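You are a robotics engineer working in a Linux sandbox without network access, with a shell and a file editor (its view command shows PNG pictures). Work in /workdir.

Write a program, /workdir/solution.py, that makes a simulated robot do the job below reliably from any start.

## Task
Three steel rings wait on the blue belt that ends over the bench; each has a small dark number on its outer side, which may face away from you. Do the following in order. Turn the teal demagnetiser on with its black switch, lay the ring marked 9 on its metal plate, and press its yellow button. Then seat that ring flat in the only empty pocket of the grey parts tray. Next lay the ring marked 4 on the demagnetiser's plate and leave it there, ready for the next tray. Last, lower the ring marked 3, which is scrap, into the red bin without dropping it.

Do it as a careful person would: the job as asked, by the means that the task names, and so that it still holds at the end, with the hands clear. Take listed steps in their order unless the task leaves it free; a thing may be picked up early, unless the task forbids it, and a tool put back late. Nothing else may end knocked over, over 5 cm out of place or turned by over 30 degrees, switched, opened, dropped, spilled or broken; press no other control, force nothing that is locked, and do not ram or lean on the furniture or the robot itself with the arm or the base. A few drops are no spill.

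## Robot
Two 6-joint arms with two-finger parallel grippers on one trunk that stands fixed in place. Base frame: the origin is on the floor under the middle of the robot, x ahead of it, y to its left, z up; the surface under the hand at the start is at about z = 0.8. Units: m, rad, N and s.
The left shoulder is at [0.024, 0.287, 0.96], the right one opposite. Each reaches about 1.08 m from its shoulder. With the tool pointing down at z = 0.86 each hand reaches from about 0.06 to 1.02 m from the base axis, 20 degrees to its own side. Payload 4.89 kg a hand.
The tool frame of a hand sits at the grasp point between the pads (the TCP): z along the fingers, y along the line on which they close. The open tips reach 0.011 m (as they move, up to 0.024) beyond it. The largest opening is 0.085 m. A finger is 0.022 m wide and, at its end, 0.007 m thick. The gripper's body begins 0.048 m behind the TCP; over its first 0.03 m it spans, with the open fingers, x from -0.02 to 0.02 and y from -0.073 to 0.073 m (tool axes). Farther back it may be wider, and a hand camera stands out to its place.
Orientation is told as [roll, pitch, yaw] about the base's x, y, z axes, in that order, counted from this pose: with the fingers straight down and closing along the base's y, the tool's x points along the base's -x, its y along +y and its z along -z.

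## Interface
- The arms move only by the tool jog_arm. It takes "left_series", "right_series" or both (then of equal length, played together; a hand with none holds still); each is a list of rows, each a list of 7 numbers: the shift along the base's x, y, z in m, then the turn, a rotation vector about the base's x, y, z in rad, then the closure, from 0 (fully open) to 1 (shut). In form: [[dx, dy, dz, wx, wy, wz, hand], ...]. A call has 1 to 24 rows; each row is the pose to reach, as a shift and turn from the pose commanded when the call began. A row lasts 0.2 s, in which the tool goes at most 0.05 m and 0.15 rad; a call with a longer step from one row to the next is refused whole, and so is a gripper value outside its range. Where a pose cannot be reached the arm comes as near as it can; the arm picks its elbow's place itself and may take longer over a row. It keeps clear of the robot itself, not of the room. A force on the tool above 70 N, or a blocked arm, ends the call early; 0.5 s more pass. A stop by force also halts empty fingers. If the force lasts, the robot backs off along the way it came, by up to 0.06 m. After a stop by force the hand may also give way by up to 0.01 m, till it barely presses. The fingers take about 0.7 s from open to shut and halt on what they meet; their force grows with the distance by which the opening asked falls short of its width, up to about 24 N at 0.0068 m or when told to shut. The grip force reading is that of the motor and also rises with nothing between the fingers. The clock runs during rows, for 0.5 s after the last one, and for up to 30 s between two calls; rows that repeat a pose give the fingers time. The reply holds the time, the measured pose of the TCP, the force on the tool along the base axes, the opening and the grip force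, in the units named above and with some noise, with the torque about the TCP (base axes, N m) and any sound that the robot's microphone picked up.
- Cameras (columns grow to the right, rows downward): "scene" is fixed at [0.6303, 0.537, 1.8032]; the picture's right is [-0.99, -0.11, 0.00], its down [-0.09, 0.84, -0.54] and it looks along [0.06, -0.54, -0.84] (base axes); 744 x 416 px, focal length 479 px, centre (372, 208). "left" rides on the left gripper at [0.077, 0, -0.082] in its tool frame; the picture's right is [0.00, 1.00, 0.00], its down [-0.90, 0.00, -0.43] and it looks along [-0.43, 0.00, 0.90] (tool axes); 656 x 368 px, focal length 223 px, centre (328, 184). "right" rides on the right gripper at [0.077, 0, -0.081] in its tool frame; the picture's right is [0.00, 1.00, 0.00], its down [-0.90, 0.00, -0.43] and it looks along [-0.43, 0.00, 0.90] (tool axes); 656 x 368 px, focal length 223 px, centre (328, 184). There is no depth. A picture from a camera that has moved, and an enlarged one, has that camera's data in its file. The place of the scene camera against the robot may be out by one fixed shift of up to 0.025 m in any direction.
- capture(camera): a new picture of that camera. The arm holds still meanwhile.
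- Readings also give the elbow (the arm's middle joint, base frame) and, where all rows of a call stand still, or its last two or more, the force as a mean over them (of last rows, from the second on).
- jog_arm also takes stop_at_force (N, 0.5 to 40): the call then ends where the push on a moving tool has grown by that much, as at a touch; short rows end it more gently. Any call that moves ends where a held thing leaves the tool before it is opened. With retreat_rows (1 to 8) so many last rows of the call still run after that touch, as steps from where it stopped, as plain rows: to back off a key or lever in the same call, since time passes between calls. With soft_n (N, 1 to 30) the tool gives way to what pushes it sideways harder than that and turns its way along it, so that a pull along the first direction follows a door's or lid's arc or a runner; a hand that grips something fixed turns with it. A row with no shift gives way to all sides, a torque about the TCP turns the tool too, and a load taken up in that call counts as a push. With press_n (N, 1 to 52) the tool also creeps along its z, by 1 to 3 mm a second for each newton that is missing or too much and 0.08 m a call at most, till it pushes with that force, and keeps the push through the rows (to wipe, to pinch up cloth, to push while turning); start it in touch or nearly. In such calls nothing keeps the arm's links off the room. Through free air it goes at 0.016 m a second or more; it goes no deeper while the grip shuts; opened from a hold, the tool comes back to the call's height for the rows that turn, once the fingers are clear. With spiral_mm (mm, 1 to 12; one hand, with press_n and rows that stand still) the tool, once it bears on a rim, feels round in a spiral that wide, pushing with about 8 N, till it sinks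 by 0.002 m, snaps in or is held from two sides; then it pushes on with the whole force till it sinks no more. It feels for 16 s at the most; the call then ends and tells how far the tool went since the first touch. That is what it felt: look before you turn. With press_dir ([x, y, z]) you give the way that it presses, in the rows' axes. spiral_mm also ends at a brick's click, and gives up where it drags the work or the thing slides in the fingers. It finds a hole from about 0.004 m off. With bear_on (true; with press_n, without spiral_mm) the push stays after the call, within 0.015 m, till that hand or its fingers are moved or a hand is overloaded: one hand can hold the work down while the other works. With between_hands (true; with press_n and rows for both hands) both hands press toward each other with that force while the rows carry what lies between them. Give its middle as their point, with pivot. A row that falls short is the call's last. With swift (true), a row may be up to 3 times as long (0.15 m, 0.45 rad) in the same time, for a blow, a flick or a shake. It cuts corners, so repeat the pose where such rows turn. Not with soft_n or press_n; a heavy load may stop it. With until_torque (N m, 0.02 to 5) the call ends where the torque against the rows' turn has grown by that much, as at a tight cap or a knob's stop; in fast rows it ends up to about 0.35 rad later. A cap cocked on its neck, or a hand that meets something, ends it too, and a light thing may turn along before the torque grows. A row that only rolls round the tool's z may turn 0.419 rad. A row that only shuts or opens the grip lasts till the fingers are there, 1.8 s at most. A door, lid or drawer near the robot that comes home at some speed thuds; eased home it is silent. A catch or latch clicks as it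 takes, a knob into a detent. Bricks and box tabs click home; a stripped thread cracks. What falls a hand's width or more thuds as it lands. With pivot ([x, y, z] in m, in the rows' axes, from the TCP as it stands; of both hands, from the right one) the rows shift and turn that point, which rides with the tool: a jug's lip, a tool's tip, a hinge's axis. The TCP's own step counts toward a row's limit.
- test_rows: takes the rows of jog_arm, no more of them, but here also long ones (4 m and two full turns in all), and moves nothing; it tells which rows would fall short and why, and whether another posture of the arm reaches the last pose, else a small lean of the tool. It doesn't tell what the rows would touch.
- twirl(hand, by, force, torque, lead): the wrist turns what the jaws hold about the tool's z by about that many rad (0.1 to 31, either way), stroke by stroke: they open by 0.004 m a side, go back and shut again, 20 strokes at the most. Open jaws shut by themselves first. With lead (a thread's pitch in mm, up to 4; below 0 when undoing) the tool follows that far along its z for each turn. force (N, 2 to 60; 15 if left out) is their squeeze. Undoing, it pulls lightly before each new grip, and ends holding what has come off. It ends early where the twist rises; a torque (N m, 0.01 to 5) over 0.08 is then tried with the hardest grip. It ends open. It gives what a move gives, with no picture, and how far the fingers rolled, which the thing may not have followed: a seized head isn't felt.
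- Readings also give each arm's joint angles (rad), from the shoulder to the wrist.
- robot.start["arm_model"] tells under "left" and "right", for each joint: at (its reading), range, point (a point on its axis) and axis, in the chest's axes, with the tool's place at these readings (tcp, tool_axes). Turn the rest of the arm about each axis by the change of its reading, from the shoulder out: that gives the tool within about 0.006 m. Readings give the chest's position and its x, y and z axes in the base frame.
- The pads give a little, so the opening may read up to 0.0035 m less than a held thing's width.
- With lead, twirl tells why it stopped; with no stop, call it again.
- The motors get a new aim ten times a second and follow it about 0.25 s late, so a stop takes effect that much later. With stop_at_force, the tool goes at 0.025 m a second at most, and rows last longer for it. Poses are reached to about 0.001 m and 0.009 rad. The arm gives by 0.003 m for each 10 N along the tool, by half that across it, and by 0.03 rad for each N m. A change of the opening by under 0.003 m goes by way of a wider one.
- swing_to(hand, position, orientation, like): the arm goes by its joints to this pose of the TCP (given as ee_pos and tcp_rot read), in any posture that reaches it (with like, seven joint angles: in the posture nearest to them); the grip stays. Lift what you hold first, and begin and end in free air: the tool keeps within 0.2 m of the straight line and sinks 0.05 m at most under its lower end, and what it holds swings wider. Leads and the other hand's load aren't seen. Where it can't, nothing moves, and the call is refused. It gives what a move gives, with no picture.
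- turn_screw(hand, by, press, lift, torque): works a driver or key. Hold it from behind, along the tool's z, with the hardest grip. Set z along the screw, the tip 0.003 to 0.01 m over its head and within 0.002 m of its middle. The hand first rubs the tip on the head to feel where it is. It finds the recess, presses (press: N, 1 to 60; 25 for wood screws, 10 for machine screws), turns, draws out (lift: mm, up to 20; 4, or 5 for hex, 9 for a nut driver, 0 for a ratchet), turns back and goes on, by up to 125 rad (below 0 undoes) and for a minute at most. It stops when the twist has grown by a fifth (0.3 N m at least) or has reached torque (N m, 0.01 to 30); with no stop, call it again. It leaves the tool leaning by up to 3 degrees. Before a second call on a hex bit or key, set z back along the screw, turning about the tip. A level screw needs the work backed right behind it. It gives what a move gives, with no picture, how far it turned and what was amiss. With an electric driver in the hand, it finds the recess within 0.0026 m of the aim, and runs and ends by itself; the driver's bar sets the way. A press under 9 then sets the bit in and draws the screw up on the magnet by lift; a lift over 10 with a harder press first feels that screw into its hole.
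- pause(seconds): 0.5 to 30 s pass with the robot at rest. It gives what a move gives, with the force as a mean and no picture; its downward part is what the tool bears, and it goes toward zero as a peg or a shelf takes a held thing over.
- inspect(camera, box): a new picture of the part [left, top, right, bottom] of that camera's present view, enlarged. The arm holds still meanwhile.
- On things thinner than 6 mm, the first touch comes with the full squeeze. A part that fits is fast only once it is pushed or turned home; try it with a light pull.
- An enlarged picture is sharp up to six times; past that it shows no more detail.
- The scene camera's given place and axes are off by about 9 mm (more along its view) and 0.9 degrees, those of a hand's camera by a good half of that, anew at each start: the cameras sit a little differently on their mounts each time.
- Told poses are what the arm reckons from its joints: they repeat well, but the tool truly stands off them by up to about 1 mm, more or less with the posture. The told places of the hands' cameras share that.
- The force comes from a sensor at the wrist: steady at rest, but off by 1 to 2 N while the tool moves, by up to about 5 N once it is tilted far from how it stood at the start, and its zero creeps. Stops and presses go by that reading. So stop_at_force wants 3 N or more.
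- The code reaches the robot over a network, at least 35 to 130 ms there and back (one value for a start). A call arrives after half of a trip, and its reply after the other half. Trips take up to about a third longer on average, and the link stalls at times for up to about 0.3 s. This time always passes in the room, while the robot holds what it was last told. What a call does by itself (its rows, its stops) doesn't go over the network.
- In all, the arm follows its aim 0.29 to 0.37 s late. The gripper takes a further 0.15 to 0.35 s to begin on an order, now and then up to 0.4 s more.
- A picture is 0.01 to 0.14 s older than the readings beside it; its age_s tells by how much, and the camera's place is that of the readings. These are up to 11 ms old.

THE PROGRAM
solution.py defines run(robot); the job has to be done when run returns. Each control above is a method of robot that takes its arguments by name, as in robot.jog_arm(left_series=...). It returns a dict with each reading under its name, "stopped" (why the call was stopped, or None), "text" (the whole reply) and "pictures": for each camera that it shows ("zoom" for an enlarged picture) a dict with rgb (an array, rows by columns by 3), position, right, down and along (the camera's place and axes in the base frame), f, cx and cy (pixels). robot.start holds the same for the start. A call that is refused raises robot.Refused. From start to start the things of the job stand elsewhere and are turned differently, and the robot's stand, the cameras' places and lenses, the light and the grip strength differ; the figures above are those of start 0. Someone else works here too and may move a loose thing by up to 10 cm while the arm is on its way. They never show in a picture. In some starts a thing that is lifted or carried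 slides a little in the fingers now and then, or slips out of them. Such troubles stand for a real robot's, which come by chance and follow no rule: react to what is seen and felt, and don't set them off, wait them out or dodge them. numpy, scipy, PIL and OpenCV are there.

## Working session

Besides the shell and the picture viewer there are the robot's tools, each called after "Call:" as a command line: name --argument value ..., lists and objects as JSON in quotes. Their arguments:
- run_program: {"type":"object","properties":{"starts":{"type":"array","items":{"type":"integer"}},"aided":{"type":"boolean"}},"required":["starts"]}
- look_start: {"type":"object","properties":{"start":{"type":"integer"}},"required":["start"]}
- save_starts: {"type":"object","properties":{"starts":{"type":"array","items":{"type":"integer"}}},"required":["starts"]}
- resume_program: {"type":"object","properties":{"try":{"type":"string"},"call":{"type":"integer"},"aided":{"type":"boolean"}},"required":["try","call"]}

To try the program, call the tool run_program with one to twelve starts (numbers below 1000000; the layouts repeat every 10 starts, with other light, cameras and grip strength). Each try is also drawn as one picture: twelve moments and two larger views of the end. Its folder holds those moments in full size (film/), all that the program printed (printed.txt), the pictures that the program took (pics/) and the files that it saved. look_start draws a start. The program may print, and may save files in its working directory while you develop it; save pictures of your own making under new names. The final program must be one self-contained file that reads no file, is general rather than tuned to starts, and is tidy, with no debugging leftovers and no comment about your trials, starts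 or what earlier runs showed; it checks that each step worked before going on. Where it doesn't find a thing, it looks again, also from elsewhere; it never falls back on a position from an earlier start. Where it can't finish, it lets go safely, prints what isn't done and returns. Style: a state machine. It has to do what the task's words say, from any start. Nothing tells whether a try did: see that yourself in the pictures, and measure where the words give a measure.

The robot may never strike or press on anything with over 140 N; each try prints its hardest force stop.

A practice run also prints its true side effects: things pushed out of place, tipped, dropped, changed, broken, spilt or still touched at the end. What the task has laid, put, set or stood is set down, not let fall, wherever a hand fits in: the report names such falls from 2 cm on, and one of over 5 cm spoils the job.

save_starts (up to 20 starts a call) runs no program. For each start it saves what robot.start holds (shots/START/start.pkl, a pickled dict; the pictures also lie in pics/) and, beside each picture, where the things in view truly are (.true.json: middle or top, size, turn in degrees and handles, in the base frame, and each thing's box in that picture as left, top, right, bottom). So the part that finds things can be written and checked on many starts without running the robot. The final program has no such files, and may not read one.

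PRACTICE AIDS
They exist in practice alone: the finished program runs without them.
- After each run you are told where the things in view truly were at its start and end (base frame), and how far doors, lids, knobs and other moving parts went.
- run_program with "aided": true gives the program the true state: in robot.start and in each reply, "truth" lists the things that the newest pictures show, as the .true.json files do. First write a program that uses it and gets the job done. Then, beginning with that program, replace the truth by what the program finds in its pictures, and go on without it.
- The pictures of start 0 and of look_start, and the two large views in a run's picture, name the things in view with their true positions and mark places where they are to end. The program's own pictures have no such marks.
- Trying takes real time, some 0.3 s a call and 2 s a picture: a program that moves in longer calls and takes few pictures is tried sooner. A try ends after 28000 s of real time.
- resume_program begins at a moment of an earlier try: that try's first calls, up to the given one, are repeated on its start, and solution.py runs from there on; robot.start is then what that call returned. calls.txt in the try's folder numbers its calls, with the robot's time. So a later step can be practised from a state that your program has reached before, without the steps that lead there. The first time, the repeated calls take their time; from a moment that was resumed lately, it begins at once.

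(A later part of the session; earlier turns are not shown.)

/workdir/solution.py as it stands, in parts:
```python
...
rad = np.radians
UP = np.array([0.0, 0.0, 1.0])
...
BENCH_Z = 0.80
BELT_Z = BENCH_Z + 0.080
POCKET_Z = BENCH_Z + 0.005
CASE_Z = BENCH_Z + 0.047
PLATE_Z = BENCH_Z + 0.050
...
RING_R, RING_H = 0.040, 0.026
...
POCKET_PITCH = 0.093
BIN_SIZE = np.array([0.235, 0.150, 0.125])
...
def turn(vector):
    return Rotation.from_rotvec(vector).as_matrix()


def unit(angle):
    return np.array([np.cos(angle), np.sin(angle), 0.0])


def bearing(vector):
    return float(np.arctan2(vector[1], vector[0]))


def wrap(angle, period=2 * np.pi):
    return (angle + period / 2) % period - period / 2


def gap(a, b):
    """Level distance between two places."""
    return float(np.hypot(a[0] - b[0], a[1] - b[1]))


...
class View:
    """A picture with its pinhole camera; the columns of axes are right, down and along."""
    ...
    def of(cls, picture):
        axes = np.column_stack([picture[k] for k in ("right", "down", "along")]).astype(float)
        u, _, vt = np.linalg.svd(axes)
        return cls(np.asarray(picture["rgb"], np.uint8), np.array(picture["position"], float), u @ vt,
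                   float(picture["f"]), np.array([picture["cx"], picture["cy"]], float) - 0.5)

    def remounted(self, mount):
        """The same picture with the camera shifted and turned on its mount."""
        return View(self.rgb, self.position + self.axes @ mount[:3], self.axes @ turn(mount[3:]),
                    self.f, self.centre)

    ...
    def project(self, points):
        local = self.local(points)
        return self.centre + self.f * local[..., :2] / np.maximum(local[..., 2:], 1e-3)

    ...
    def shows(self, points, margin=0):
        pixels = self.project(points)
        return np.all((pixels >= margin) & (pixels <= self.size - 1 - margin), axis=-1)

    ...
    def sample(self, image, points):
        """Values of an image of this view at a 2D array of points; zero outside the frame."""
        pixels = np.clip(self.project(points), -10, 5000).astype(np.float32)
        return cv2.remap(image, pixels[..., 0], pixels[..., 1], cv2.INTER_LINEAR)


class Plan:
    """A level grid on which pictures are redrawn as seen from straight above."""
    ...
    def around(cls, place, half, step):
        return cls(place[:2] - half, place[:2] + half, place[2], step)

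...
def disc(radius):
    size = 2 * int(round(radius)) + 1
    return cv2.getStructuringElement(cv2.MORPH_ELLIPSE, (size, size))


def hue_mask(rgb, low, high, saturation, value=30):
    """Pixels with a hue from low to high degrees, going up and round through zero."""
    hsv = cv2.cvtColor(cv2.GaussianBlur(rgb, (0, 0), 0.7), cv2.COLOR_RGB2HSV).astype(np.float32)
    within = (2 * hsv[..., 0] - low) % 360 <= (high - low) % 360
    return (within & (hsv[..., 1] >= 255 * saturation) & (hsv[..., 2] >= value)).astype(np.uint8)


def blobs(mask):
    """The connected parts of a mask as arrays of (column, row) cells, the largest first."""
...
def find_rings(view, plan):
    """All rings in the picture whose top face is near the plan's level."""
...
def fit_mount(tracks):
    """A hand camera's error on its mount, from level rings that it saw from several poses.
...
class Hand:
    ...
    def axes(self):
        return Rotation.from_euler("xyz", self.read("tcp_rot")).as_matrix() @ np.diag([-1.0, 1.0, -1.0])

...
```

View /workdir/v/a.png

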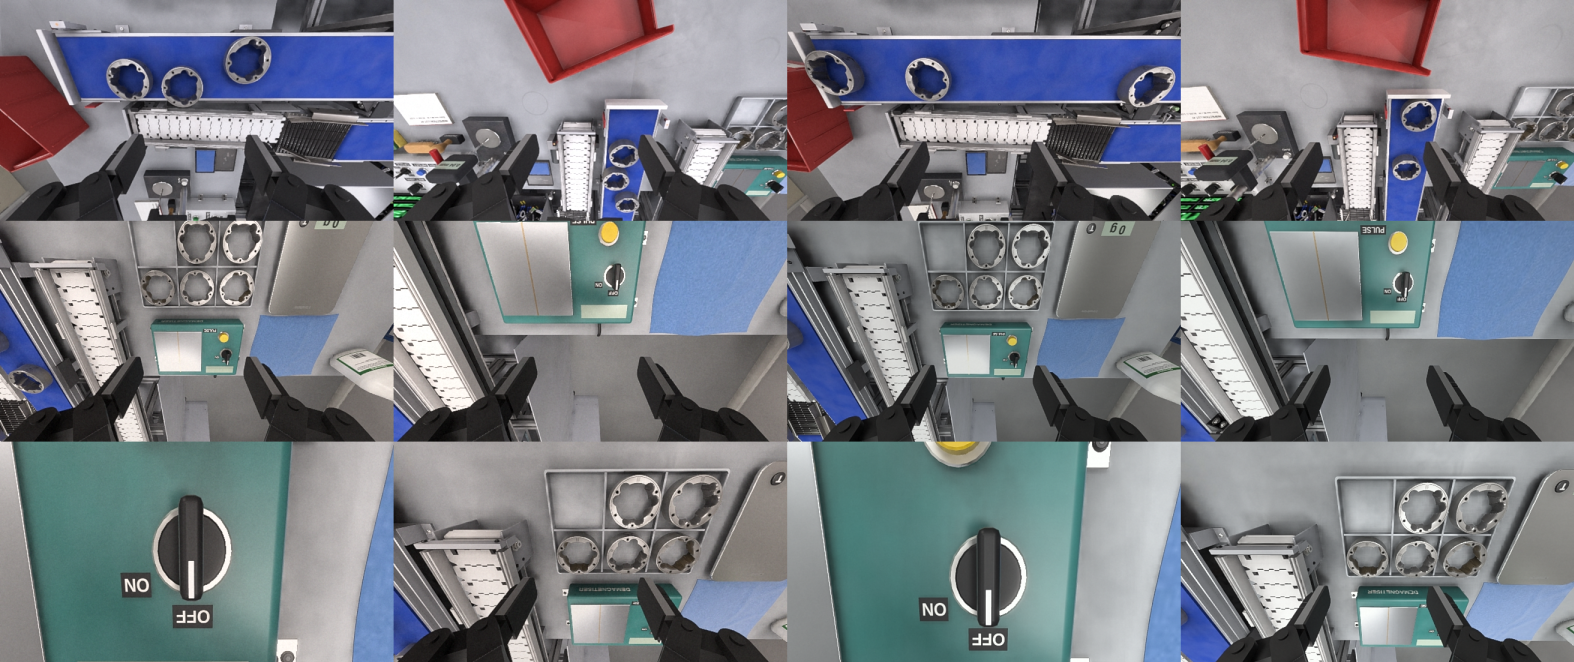

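```bash
cd /workdir; cat > an2.py <<'EOF'
import sys,pickle,time
from solution import *
s=4
log=[(t,View(**d),g) for t,d,g in pickle.load(open(f'runs/006_start{s}/log.pkl','rb'))]
obs=[(t,v,g,find_rings(v,Plan.around(g[:3]+[0,0,0.013],0.06,0.0007))[0]) for t,v,g in log if t=='cal']
m,res=fit_mount([[(v,r) for t,v,g,r in obs]])
vs=[v.remounted(m) for t,v,g in log if t=='cal']
out=[]
for z in (0.88,0.91):
  row=[]
  for v in (vs[3],vs[4],[v.remounted(m) for t,v,g in log if t=='pre'][0]):
    pl=Plan([0.48,-0.43],[0.70,-0.19],z,0.0005); im=v.sample(v.rgb,pl.points).copy()
    for x in np.arange(0.48,0.70,0.01):
        for y in np.arange(-0.43,-0.19,0.01):
            big=abs(wrap(x,0.05))<1e-4 and abs(wrap(y,0.05))<1e-4
            cv2.circle(im,(int(round((x-0.48)/0.0005)),int(round((y+0.43)/0.0005))),3 if big else 1,(255,255,0) if big else (0,255,0),-1)
    row.append(im); print(v.position)
  out.append(np.hstack(row))
cv2.imwrite('v/a.png',np.vstack(out)[:,:,::-1])
EOF
python3 an2.py
```

```text
[ 0.4823252 -0.3166531  1.1389907]
[ 0.63847467 -0.26494741  1.13929122]
[ 0.5882105  -0.28240047  1.09020837]
[ 0.4823252 -0.3166531  1.1389907]
[ 0.63847467 -0.26494741  1.13929122]
[ 0.5882105  -0.28240047  1.09020837]
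```

View /workdir/v/a.png

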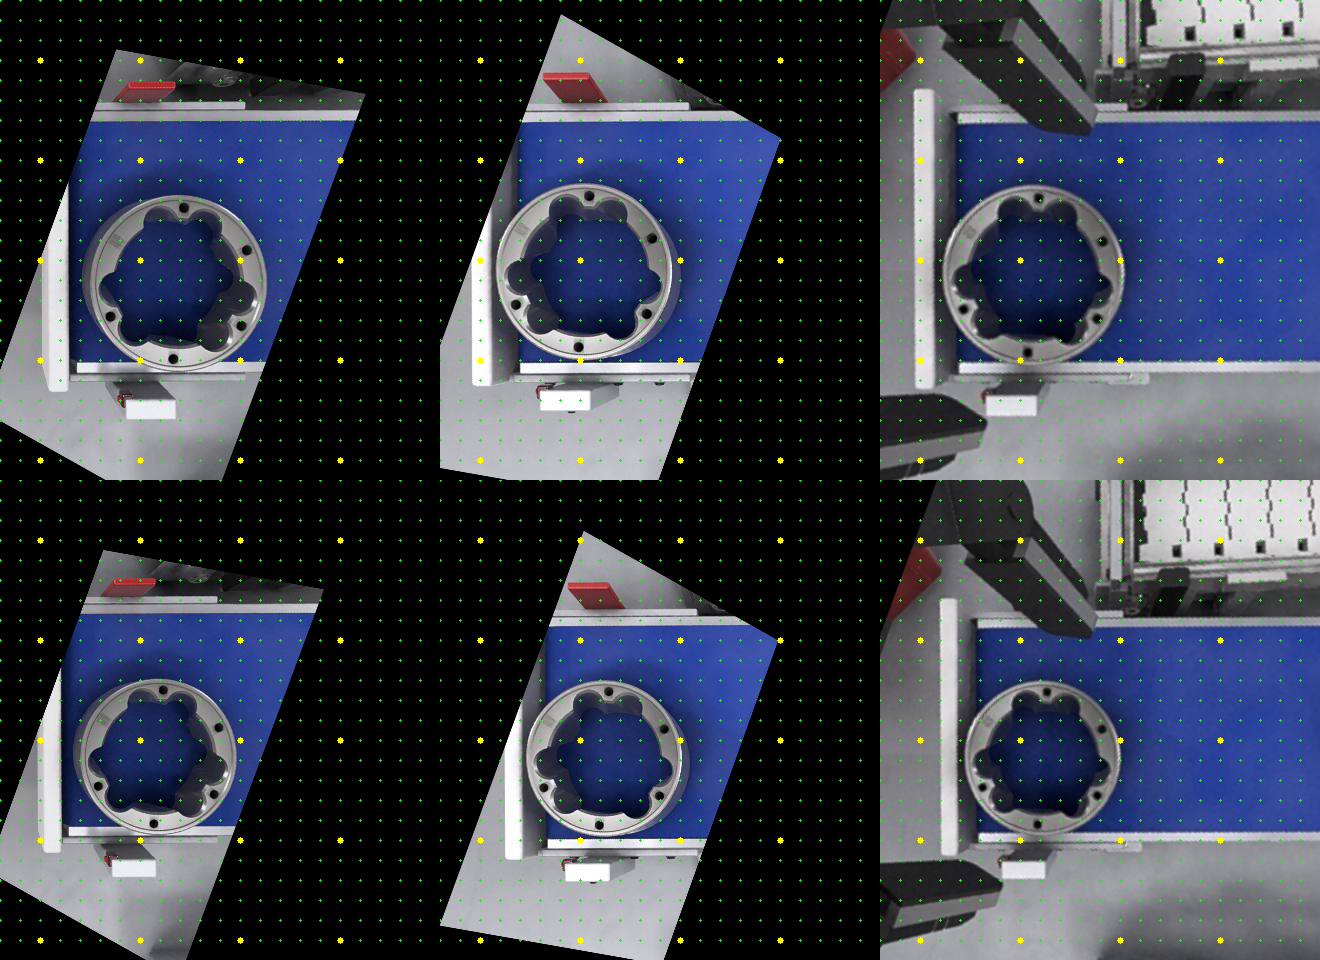

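```bash
cd /workdir; cat > src/35_digits.py <<'EOF'
# ---------------------------------------------------------------- the numbers on the rings

# Pen strokes of upright hand-written digits, in mm to the right and downward.
STROKES = {
    3: [[(-3.6, -7.4), (-1.9, -8.9), (0.3, -9.6), (2.3, -8.9), (3.2, -6.9), (2.8, -4.9), (1.0, -2.6), (-0.7, -0.9),
         (1.3, 0.9), (3.2, 3.1), (3.7, 5.4), (2.8, 8.1), (0.5, 9.6), (-1.7, 9.1), (-3.5, 7.4)]],
    4: [[(0.7, -9.0), (-4.0, 2.7), (4.2, 2.7)], [(2.0, -3.7), (1.7, 9.0)]],
    9: [[(3.4, -6.1), (0.9, -7.9), (-1.4, -7.9), (-3.0, -5.9), (-3.0, -2.6), (-1.4, -0.6), (0.7, -0.9), (2.4, -3.4),
         (3.4, -6.1), (2.2, -2.1), (0.1, 3.1), (-1.9, 6.4), (-3.5, 7.9)]],
}
WALL_STEP = 0.0005
WALL_ANGLES = np.linspace(0, 2 * np.pi, round(2 * np.pi * RING_R / WALL_STEP), endpoint=False)
WALL_DEPTHS = np.arange(0.001, RING_H - 0.002, WALL_STEP)
GLYPH_WIDTH, GLYPH_HEIGHT = 35, 42
SECTORS = np.arange(72) * 2 * np.pi / 72


def glyphs(digit):
    """Pictures of a digit in several slants and sizes, on the grid of the unrolled wall."""
    fine = 4
    middle = np.array([GLYPH_WIDTH, GLYPH_HEIGHT]) * fine / 2
    for slant, wide, tall in itertools.product((0.0, 0.15, 0.3, 0.45), (1.0, 1.2), (0.9, 1.0)):
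        canvas = np.zeros((GLYPH_HEIGHT * fine, GLYPH_WIDTH * fine), np.uint8)
        for stroke in STROKES[digit]:
            line = np.array(stroke) @ [[wide, 0], [-slant * tall, tall]] * 0.001 / WALL_STEP * fine + middle
            cv2.polylines(canvas, [np.round(line).astype(np.int32)], False, 255, 2 * fine)
        small = cv2.resize(canvas, (GLYPH_WIDTH, GLYPH_HEIGHT), interpolation=cv2.INTER_AREA)
        yield cv2.GaussianBlur(small.astype(np.float32), (0, 0), 1.1)


GLYPHS = {digit: list(glyphs(digit)) for digit in STROKES}


def facing(ring, angles, eye):
    """How squarely the wall faces the eye at these angles: 1 head-on, 0 edge-on."""
    points = ring.wall(angles, RING_H / 2)
    sight = eye - points
    return np.sum((points - ring.middle) * sight, axis=-1) / RING_R / np.linalg.norm(sight, axis=-1)


def digit_likeness(view, ring):
    """For each digit, how well the best place on the ring's visible wall resembles it."""
    start = bearing(ring.axes.T @ (view.position - ring.top)) + np.pi
    angles = start + WALL_ANGLES
    points = ring.wall(angles[None, :], WALL_DEPTHS[:, None])
    usable = np.nonzero((facing(ring, angles, view.position) > 0.15) & view.shows(points).all(axis=0))[0]
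    if len(usable) < GLYPH_WIDTH:
        return dict.fromkeys(GLYPHS, 0.0)
    points = points[:, usable[0]:usable[-1] + 1]
    wall = np.log(cv2.GaussianBlur(view.sample(cv2.GaussianBlur(view.grey(), (0, 0), 0.6), points), (0, 0), 0.6) + 8)
    ink = cv2.GaussianBlur(np.minimum(cv2.morphologyEx(wall, cv2.MORPH_BLACKHAT, disc(4)), 0.5), (0, 0), 0.8)
    return {digit: max(float(cv2.matchTemplate(ink, glyph, cv2.TM_CCOEFF_NORMED).max()) for glyph in variants)
            for digit, variants in GLYPHS.items()}


def past_fingers(view, points):
    """Whether these points are in a hand camera's frame and not behind its open fingers."""
    pixels = view.project(points)
    aside = np.abs(pixels[..., 0] - view.centre[0]) / view.f
    below = (pixels[..., 1] - view.centre[1]) / view.f
    limit = np.interp(aside, [0.32, 0.34, 0.56, 0.80, 1.50], [0.74, 0.06, 0.06, 0.32, 0.48])
    return view.shows(points, 6) & (below < limit)


def legible_sectors(view, ring, others):
    """The sectors of a ring's wall in which this view would show a whole digit well."""
    if not past_fingers(view, ring.wall(SECTORS[::6, None], np.array([0.0, RING_H]))).all():
        return np.zeros(len(SECTORS), bool)
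    sharp = facing(ring, SECTORS, view.position) > max(0.3, view.local(ring.top)[2])
    feet = ring.wall(SECTORS, RING_H - 0.003)
    for other in others:
        rays = view.position - feet
        rise = max(other.top[2] - feet[0, 2], 0.0) / rays[:, 2:]
        for share in (0.5, 1.0):
            sharp &= np.linalg.norm((feet + share * rise * rays - other.top)[:, :2], axis=1) > RING_R
    return ndimage.minimum_filter1d(sharp, 5, mode="wrap")


EOF
cat > src/40_things.py <<'EOF'
# ---------------------------------------------------------------- the other things

def teal(rgb):
    return hue_mask(rgb, 145, 195, 0.22)


def blue(rgb):
    return hue_mask(rgb, 212, 250, 0.52, 45)


def red(rgb):
    return hue_mask(rgb, 335, 18, 0.33)


def yellow(rgb):
    return hue_mask(rgb, 35, 70, 0.35, 90)


def coloured_patch(view, colour, z, least_area):
    """The middle of the largest patch of a colour on the bench, or None."""
    plan = Plan((0.15, -0.7), (1.1, 0.6), z, 0.004)
    parts = blobs(view.sample(colour(view.rgb), plan.points))
    if not parts or len(parts[0]) * plan.step ** 2 < least_area:
        return None
    return plan.place(cv2.minAreaRect(parts[0])[0])


@dataclass
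class Block:
    """An upright box that the gripper has to keep out of; its place is the middle of its top."""
    top: np.ndarray
    heading: float
    half: tuple
    rounding: float = 0.0

    def distance(self, points):
        local = np.abs((points - self.top) @ turn(UP * self.heading)[:, :2]) - self.half
        aside = np.linalg.norm(np.maximum(local, 0), axis=-1) + np.minimum(local.max(axis=-1), 0) - self.rounding
        return np.maximum(aside, points[..., 2] - self.top[2])


@dataclass
class Belt:
    """The blue belt: the middle of its near end, and the way from there along it."""
    end: np.ndarray
    heading: float
    half_width = 0.06

    def place(self, along, aside=0.0, above=0.0):
        return self.end + along * unit(self.heading) + aside * unit(self.heading + np.pi / 2) + above * UP

    def local(self, place):
        return (place[:3] - self.end) @ turn(UP * self.heading)

    def carries(self, ring):
        along, aside, above = self.local(ring.top)
        return along > 0 and abs(aside) < self.half_width and abs(above - RING_H) < 0.02

    def blocks(self):
        """Its body, its end stop and the two posts of its light barrier."""
        posts = [Block(self.place(0.03, side * 0.077, 0.021), self.heading, (0.014, 0.007)) for side in (-1, 1)]
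        return [Block(self.place(0.6, 0, -0.002), self.heading, (0.6, 0.07)),
                Block(self.place(-0.009, 0, 0.015), self.heading, (0.005, 0.072)), *posts]


def find_belt(view):
    """The blue strip of the belt's width that lies over the bench, or None."""
    plan = Plan((0.3, -0.7), (1.0, 0.5), BELT_Z, 0.003)
    points = plan.points[view.sample(blue(view.rgb), plan.points) > 0]
    if len(points) * plan.step ** 2 < 0.012:
        return None
    edges = np.arange(-1.5, 1.5, 0.002)
    half = round(Belt.half_width / 0.002)
    window = np.r_[-2 * np.ones(8), np.ones(2 * half), -2 * np.ones(8)]

    def best_strip(heading):
        score = np.convolve(np.histogram(points @ unit(heading + np.pi / 2), edges)[0], window, "same")
        return score.max(), heading, edges[score.argmax()]

    score, heading, aside = max(best_strip(heading) for heading in rad(np.arange(-45, 45.5, 0.5)))
    along = points[np.abs(points @ unit(heading + np.pi / 2) - aside) < Belt.half_width] @ unit(heading)
    if score * plan.step ** 2 < 0.012 or np.ptp(along) < 0.25:
        return None
    end = np.sort(along)[12] * unit(heading) + aside * unit(heading + np.pi / 2) + BELT_Z * UP
    return Belt(end, heading)


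@dataclass
class Demagnetiser:
    plate: np.ndarray
    button: np.ndarray
    switch: np.ndarray
    button_height = 0.014
    handle_height = 0.030
    throw = rad(-60)

    @property
    def off_bearing(self):
        """The way that the switch points when it is off."""
        return bearing(self.switch - self.plate) - np.pi / 2

    def blocks(self):
        middle = self.plate + 0.045 * unit(self.off_bearing + np.pi / 2)
        return [Block(middle - 0.002 * UP, self.off_bearing, (0.085, 0.12)),
                Block(self.switch + self.handle_height * UP, 0.0, (0, 0), 0.018),
                Block(self.button + self.button_height * UP, 0.0, (0, 0), 0.015)]


def find_button(view, near):
    """The foot of the yellow button, or None."""
    plan = Plan.around(np.append(near[:2], CASE_Z + Demagnetiser.button_height - 0.002), 0.16, 0.001)
    for part in blobs(view.sample(yellow(view.rgb), plan.points)):
        (_, _), sides, _ = cv2.minAreaRect(part)
        if 0.014 < min(sides) * plan.step and max(sides) * plan.step < 0.034:
            return np.append(plan.place(part.mean(axis=0))[:2], CASE_Z)
    return None


def find_demagnetiser(view, near):
    """The plate and the controls, found as the gaps in the teal case, or None."""
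    plan = Plan.around(np.append(near[:2], PLATE_Z), 0.22, 0.001)
    case = view.sample(teal(view.rgb), plan.points)
    parts = blobs(cv2.morphologyEx(case, cv2.MORPH_CLOSE, disc(3)))
    button = find_button(view, near)
    if not parts or button is None:
        return None
    whole = cv2.fillConvexPoly(np.zeros_like(case), cv2.convexHull(parts[0].astype(np.int32)), 1)
    gaps = cv2.erode(whole, disc(3)) & (1 - case)
    plates = blobs(cv2.morphologyEx(gaps, cv2.MORPH_OPEN, disc(20)))
    if not plates:
        return None
    middle, sides, _ = cv2.minAreaRect(plates[0])
    if not 0.105 < min(sides) * plan.step <= max(sides) * plan.step < 0.15:
        return None
    plate, grey = plan.place(middle), view.sample(view.grey(), plan.points)
    knobs = [part for part in blobs(cv2.morphologyEx(gaps, cv2.MORPH_OPEN, disc(11)))
             if len(part) * plan.step ** 2 < 0.002 and gap(plan.place(part.mean(axis=0)), button) > 0.03]
    if not knobs:
        return None
    knob = min(knobs, key=lambda part: np.median(grey[tuple(part.astype(int).T[::-1])]))
    return Demagnetiser(plate, button, np.append(plan.place(knob.mean(axis=0))[:2], CASE_Z))


def find_switch(view, near):
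    """From straight above: the switch's foot and the way that its white line points, or None."""
    plan = Plan.around(near + 0.003 * UP, 0.04, 0.00025)
    gaps = 1 - cv2.morphologyEx(view.sample(teal(view.rgb), plan.points), cv2.MORPH_OPEN, disc(4))
    rounds = [plan.place(part.mean(axis=0)) for part in blobs(cv2.morphologyEx(gaps, cv2.MORPH_OPEN, disc(48)))
              if len(part) * plan.step ** 2 < 0.0011]
    if not rounds:
        return None
    foot = np.append(min(rounds, key=lambda place: gap(place, near))[:2], CASE_Z)
    angles = rad(np.arange(0.0, 360.0, 2.0))
    rays = np.array([unit(a) for a in angles])[:, None, :] * np.linspace(0.005, 0.010, 11)[:, None]
    bright = view.sample(view.grey(), foot + Demagnetiser.handle_height * UP + rays).mean(axis=1)
    if bright.max() < 1.6 * np.median(bright):
        return None
    weight = np.maximum(bright - (bright.max() + np.median(bright)) / 2, 0)
    return foot, float(np.angle(weight @ np.exp(1j * angles)))


@dataclass
class Tray:
    """The middle of the empty pocket's floor, the way its walls run and the rings in the others."""
    pocket: np.ndarray
    heading: float
    rings: list


def find_tray(rings):
    """The one free place in the two by three grid that five of these rings stand on, or None."""
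    level = [ring for ring in rings if abs(ring.top[2] - POCKET_Z - RING_H) < 0.015 and ring.tilt < rad(6)]
    for five in itertools.combinations(level, 5):
        spots = np.array([complex(*ring.top[:2]) for ring in five])
        steps = (spots[:, None] - spots).ravel()
        steps = steps[np.abs(np.abs(steps) - POCKET_PITCH) < 0.012]
        if len(steps) < 10:
            continue
        step = POCKET_PITCH * np.exp(1j * np.angle(np.sum(steps ** 4)) / 4)
        cells = np.round((spots - spots[0]) / step)
        free = [complex(i, j) for i in range(int(cells.real.min()), int(cells.real.max()) + 1)
                for j in range(int(cells.imag.min()), int(cells.imag.max()) + 1) if complex(i, j) not in cells]
        step, origin = np.polyfit(cells, spots, 1)
        if len(free) == 1 and np.abs(origin + step * cells - spots).max() < 0.007:
            pocket = origin + step * free[0]
            return Tray(np.array([pocket.real, pocket.imag, POCKET_Z]), float(np.angle(step)), list(five))
    return None


@dataclass
class Bin:
    """The red bin: the middle of its foot and the way to its low front wall."""
    foot: np.ndarray
    heading: float
    front_height = 0.065
    floor_height = 0.004

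    def panels(self):
        """The corners of its floor and of its four walls."""
        corners = np.array([[1, 1, 0], [-1, 1, 0], [-1, -1, 0], [1, -1, 0]]) * BIN_SIZE / 2
        heights = [BIN_SIZE[2]] * 3 + [self.front_height]
        walls = [[a, b, b + h * UP, a + h * UP] for a, b, h in zip(corners, np.roll(corners, -1, 0), heights)]
        return self.foot + np.array([corners, *walls]) @ turn(UP * self.heading).T

    def block(self):
        return Block(self.foot + BIN_SIZE[2] * UP, self.heading, BIN_SIZE[:2] / 2)

    def holds(self, place):
        return self.block().distance(place) < 0


def find_bin(view, near, hidden):
    """Fit the bin's outline to the red in a picture, leaving out the hidden pixels; None if it won't fit."""
    seen = cv2.morphologyEx(red(view.rgb), cv2.MORPH_CLOSE, disc(2)) & ~hidden
    worth = np.where(hidden, 0, np.where(seen, 1, -1)).astype(np.float32)

    def cover(v):
        mask = np.zeros_like(seen)
        for panel in view.project(Bin(np.array([v[0], v[1], BENCH_Z]), v[2]).panels()):
            cv2.fillConvexPoly(mask, np.round(np.clip(panel, -3000, 3000) * 16).astype(np.int32), 1, shift=4)
        return mask

    def misfit(v):
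        return -cv2.mean(worth, cover(v))[0] * cv2.countNonZero(cover(v))

    def refine(start, size):
        simplex = start + np.vstack([np.zeros(3), np.diag([size, size, 8 * size])])
        return optimize.minimize(misfit, start, method="Nelder-Mead",
                                 options={"initial_simplex": simplex, "xatol": size / 40, "fatol": 30})

    rough = min((refine(np.array([near[0], near[1], heading]), 0.04) for heading in np.arange(6) * np.pi / 3),
                key=lambda fit: fit.fun).x
    best = min((refine(rough + [0, 0, flip], 0.008) for flip in (0, np.pi)), key=lambda fit: fit.fun).x
    covered = cover(best) & ~hidden
    both = np.count_nonzero(covered & seen)
    if both < 2500 or both < 0.9 * np.count_nonzero(covered) or both < 0.8 * len(blobs(seen)[0]):
        return None
    return Bin(np.array([best[0], best[1], BENCH_Z]), best[2])


EOF
cat src/*.py > solution.py; cat > an3.py <<'EOF'
import sys,pickle,time,json
from solution import *
for s in (1,2,4):
    log=[(t,View(**d),g) for t,d,g in pickle.load(open(f'runs/006_start{s}/log.pkl','rb'))]
    obs=[]
    for t,v,g in log:
        if t.startswith('ring') or t=='cal':
            r=find_rings(v,Plan.around(g[:3]+[0,0,0.013],0.06,0.0007))
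            if r: obs.append((t,v,g,r[0]))
    m,res=fit_mount([[(v,r) for t,v,g,r in obs if t=='cal' and r]])
    print([(t[-1],[int(100*x) for x in digit_likeness(v,r).values()]) for t,v,g,r in obs])
    L={t:(v,g) for t,v,g in log}
    print(find_belt(L['belt'][0].remounted(m)))
    v=L['bench'][0]; p=coloured_patch(v,teal,CASE_Z,0.005); d=find_demagnetiser(v,p); print(d)
    print(find_switch(L['switch'][0],d.switch))
    t=find_tray(find_rings(L['pocket'][0],Plan([0.42,-0.05],[0.8,0.45],0.831,0.0007))); print(t.pocket,t.heading)
    v=L['bin'][0].remounted(m); t0=time.time(); b=find_bin(v,coloured_patch(v,red,0.87,0.005),np.zeros(v.rgb.shape[:2],bool)); print(b and (b.foot.round(4),np.degrees(b.heading)),time.time()-t0)
for s in range(20):
    st=pickle.load(open(f'shots/{s}/start.pkl','rb'))
    T={t['name']:t for c in ['scene','left','right'] for t in json.load(open(f'shots/{s}/pics/000_{c}.true.json'))['things']}
    out=[]
    for c in ['scene','left','right']:
        v=View.of(st['pictures'][c])
        p=coloured_patch(v,teal,CASE_Z,0.008); q=coloured_patch(v,red,0.87,0.012); b=find_belt(v)
        B=T['reject bin']; B=B.get('top',B.get('centre')); P=np.array(T['demagnetiser plate']['top'])
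        out.append((None if p is None else int(1000*gap(p,P+[0,0.045,0])),None if q is None else int(1000*gap(q,B)),b and (int(1000*gap(b.end,P+[-0.3,-0.41,0])),round(np.degrees(b.heading)))))
    print(s,out)
EOF
python3 an3.py
```

```text
[('0', [62, 47, 54]), ('0', [34, 44, 36]), ('0', [43, 54, 46]), ('0', [91, 45, 49]), ('1', [47, 35, 41]), ('1', [51, 41, 37]), ('1', [47, 39, 57]), ('1', [37, 40, 41]), ('2', [0, 0, 0]), ('2', [48, 42, 92]), ('2', [35, 38, 33]), ('2', [49, 47, 92]), ('l', [30, 27, 20]), ('l', [42, 53, 45]), ('l', [60, 49, 40]), ('l', [0, 0, 0]), ('l', [0, 0, 0]), ('l', [0, 0, 0])]
Belt(end=array([ 0.525, -0.31 ,  0.88 ]), heading=np.float64(0.0))
Demagnetiser(plate=array([0.81999997, 0.098     , 0.85      ]), button=array([0.76471971, 0.21674323, 0.847     ]), switch=array([0.81885623, 0.22878912, 0.847     ]))
None
[0.55464345 0.05485365 0.805     ] 0.0031586695086882784
(array([ 0.3329, -0.4145,  0.8   ]), np.float64(112.2357198953353)) 0.23051118850708008
[('0', [38, 41, 28]), ('0', [39, 33, 45]), ('0', [87, 48, 51]), ('0', [92, 46, 49]), ('1', [43, 97, 39]), ('1', [47, 40, 47]), ('1', [45, 47, 42]), ('1', [43, 38, 44]), ('2', [42, 39, 42]), ('l', [72, 37, 48]), ('l', [38, 43, 37]), ('l', [28, 25, 19]), ('l', [0, 0, 0]), ('l', [0, 0, 0]), ('l', [0, 0, 0])]
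Belt(end=array([ 0.47444393, -0.26186972,  0.88      ]), heading=np.float64(0.008726646259971648))
Demagnetiser(plate=array([0.77699998, 0.1505    , 0.85      ]), button=array([0.72421386, 0.26936238, 0.847     ]), switch=array([0.77770287, 0.28129117, 0.847     ]))
None
[0.51363016 0.10815516 0.805     ] -0.0026993569764903066
(array([ 0.3125, -0.3581,  0.8   ]), np.float64(80.1793275854639)) 0.3540952205657959
[('0', [91, 45, 50]), ('0', [52, 50, 59]), ('0', [46, 49, 60]), ('0', [44, 38, 42]), ('1', [40, 97, 40]), ('1', [48, 45, 57]), ('2', [34, 36, 41]), ('1', [46, 97, 45]), ('2', [36, 38, 34]), ('1', [49, 43, 47]), ('2', [27, 38, 45]), ('l', [37, 34, 41]), ('l', [30, 14, 28]), ('l', [38, 32, 26]), ('l', [28, 22, 18]), ('l', [14, 8, 10]), ('l', [0, 0, 0])]
Belt(end=array([ 0.525, -0.31 ,  0.88 ]), heading=np.float64(0.0))
Demagnetiser(plate=array([0.8205, 0.1005, 0.85  ]), button=array([0.76614449, 0.22064449, 0.847     ]), switch=array([0.82071938, 0.23185492, 0.847     ]))
None
[0.55529624 0.05963468 0.805     ] -0.004069088036738992
(array([ 0.3341, -0.419 ,  0.8   ]), np.float64(136.63101652724322)) 0.2592000961303711
0 [(33, 30, (39, 2)), (23, 16, (7, 0)), (10, 83, (6, 0))]
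1 [(25, 7, (21, 0)), (16, None, (4, 0)), (14, 15, (4, 0))]
2 [(9, 16, (19, 0)), (8, None, (4, 0)), (13, 31, (8, 0))]
3 [(6, 14, (10, 0)), (22, None, (5, 1)), (10, 20, (4, 0))]
4 [(9, 14, (17, -1)), (16, 62, (6, 0)), (1, 95, (4, 0))]
5 [(23, 44, (29, 0)), (16, None, (8, 0)), (5, 18, (13, 0))]
6 [(19, 25, (17, 0)), (3, None, (14, -2)), (16, 85, (4, 0))]
7 [(None, 15, (16, 0)), (17, 79, (12, 0)), (22, 37, (6, 0))]
8 [(51, 67, (72, 1)), (24, 84, (2, 0)), (10, 39, (6, 0))]
9 [(None, 14, (26, 0)), (82, 14, (5, 2)), (9, 19, (3, 0))]
10 [(19, 3, (16, 1)), (24, None, (12, 0)), (24, 19, (0, 0))]
11 [(19, 38, (36, 2)), (23, None, (16, 0)), (13, None, (7, 0))]
12 [(36, 14, (20, 0)), (10, None, (4, 0)), (19, 55, (10, 0))]
13 [(16, 55, (17, 1)), (24, 11, (0, 0)), (14, 48, (7, 1))]
14 [(36, 26, (37, 0)), (17, None, (3, 0)), (12, 72, (1, 0))]
15 [(9, 21, (12, 1)), (23, None, (13, 1)), (8, 24, (3, 0))]
16 [(15, 24, (21, -2)), (16, None, (8, 0)), (20, 33, (8, 0))]
17 [(29, 27, (26, 0)), (24, 88, (6, 0)), (16, 49, (3, 0))]
18 [(16, 17, (19, -2)), (10, 83, (12, 0)), (12, 19, (4, 0))]
19 [(40, 42, (45, 1)), (26, 35, (3, 1)), (76, 5, (3, 2))]
```

```bash
cd /workdir; python3 - <<'EOF'
import pickle
from solution import *
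row=[]
for s in (1,2,4):
    L={t:(View(**d),g) for t,d,g in pickle.load(open(f'runs/006_start{s}/log.pkl','rb'))}
    v,g=L['switch']; pl=Plan.around(g+[0,0,0.003],0.04,0.00025); print(v.position)
    im=v.sample(v.rgb,pl.points); t=v.sample(teal(v.rgb),pl.points)
    gaps = 1 - cv2.morphologyEx(t, cv2.MORPH_OPEN, disc(4)); o=cv2.morphologyEx(gaps, cv2.MORPH_OPEN, disc(48))
    print([len(b)*pl.step**2 for b in blobs(o)])
    row.append(np.vstack([im,np.dstack([t*255,gaps*128,o*255])]))
cv2.imwrite('v/a.png',np.hstack(row)[:,:,::-1])
EOF
```

```text
[0.822  0.2297 1.0593]
[0.00238975]
[0.7725 0.2802 1.0598]
[0.0018878125]
[0.822  0.2302 1.0591]
[0.0018049375]Traceback (most recent call last):
  File "<stdin>", line 11, in <module>
    return _nx.concatenate(arrs, 1, dtype=dtype, casting=casting)
           ~~~~~~~~~~~~~~~^^^^^^^^^^^^^^^^^^^^^^^^^^^^^^^^^^^^^^^
ValueError: all the input array dimensions except for the concatenation axis must match exactly, but along dimension 0, the array at index 0 has size 642 and the array at index 1 has size 640
```

View /workdir/v/a.png

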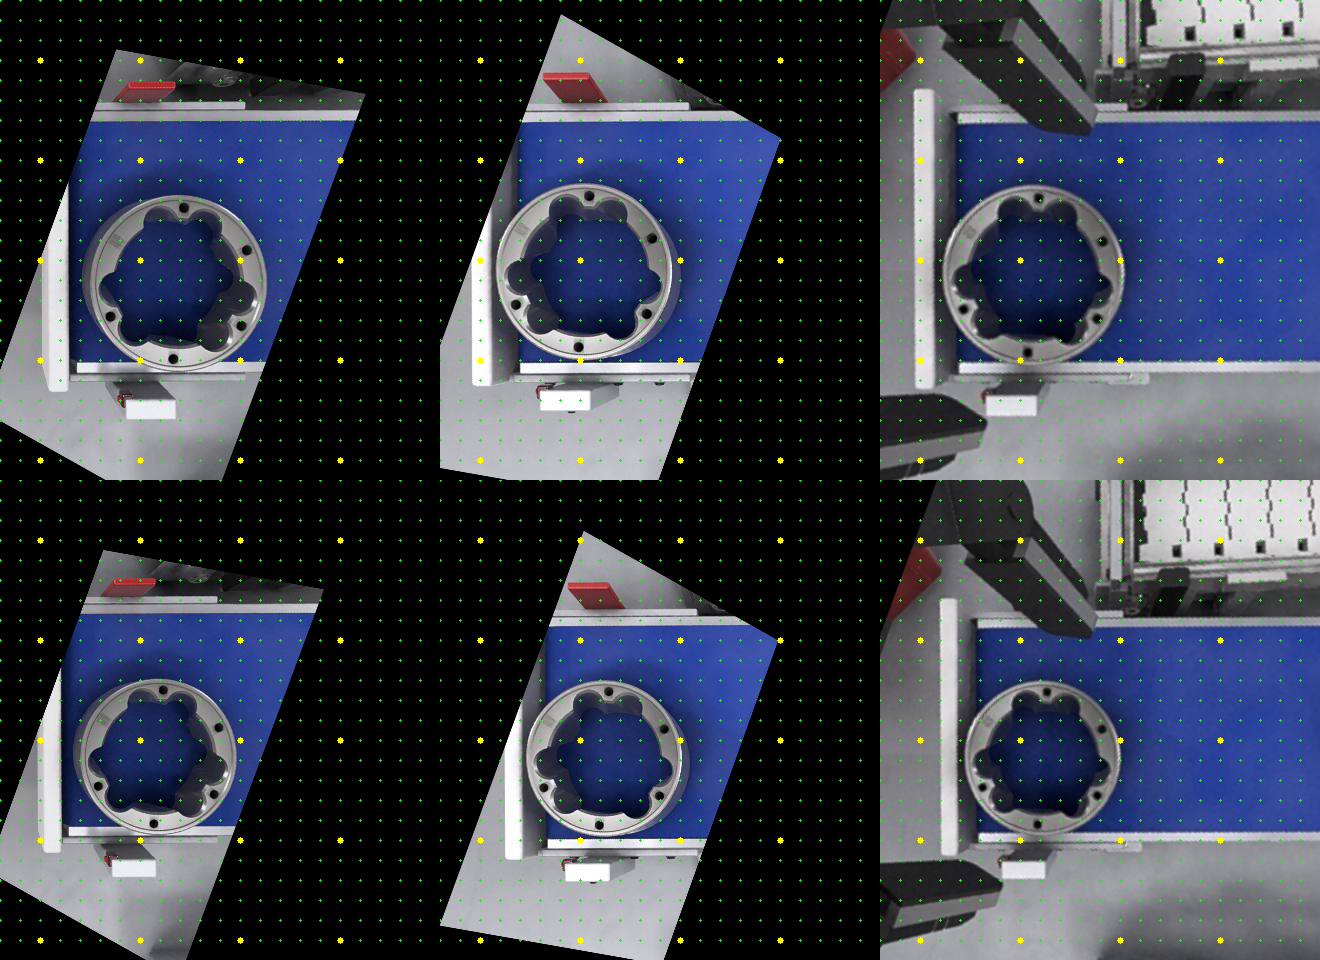

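```bash
cd /workdir; python3 - <<'EOF'
import pickle
from solution import *
row=[]
for s in (1,2):
    L={t:(View(**d),g) for t,d,g in pickle.load(open(f'runs/006_start{s}/log.pkl','rb'))}
    v,g=L['switch']; pl=Plan.around(g+[0,0,0.003],0.04,0.00025)
    im=v.sample(v.rgb,pl.points); t=v.sample(teal(v.rgb),pl.points)
    gaps = 1 - cv2.morphologyEx(t, cv2.MORPH_OPEN, disc(4)); o=cv2.morphologyEx(gaps, cv2.MORPH_OPEN, disc(48))
    row+=[im[:320],np.dstack([t*255,gaps*128,o*255])[:320]]
cv2.imwrite('v/a.png',np.hstack(row)[:,:,::-1])
EOF
```

```text
(no output)
```

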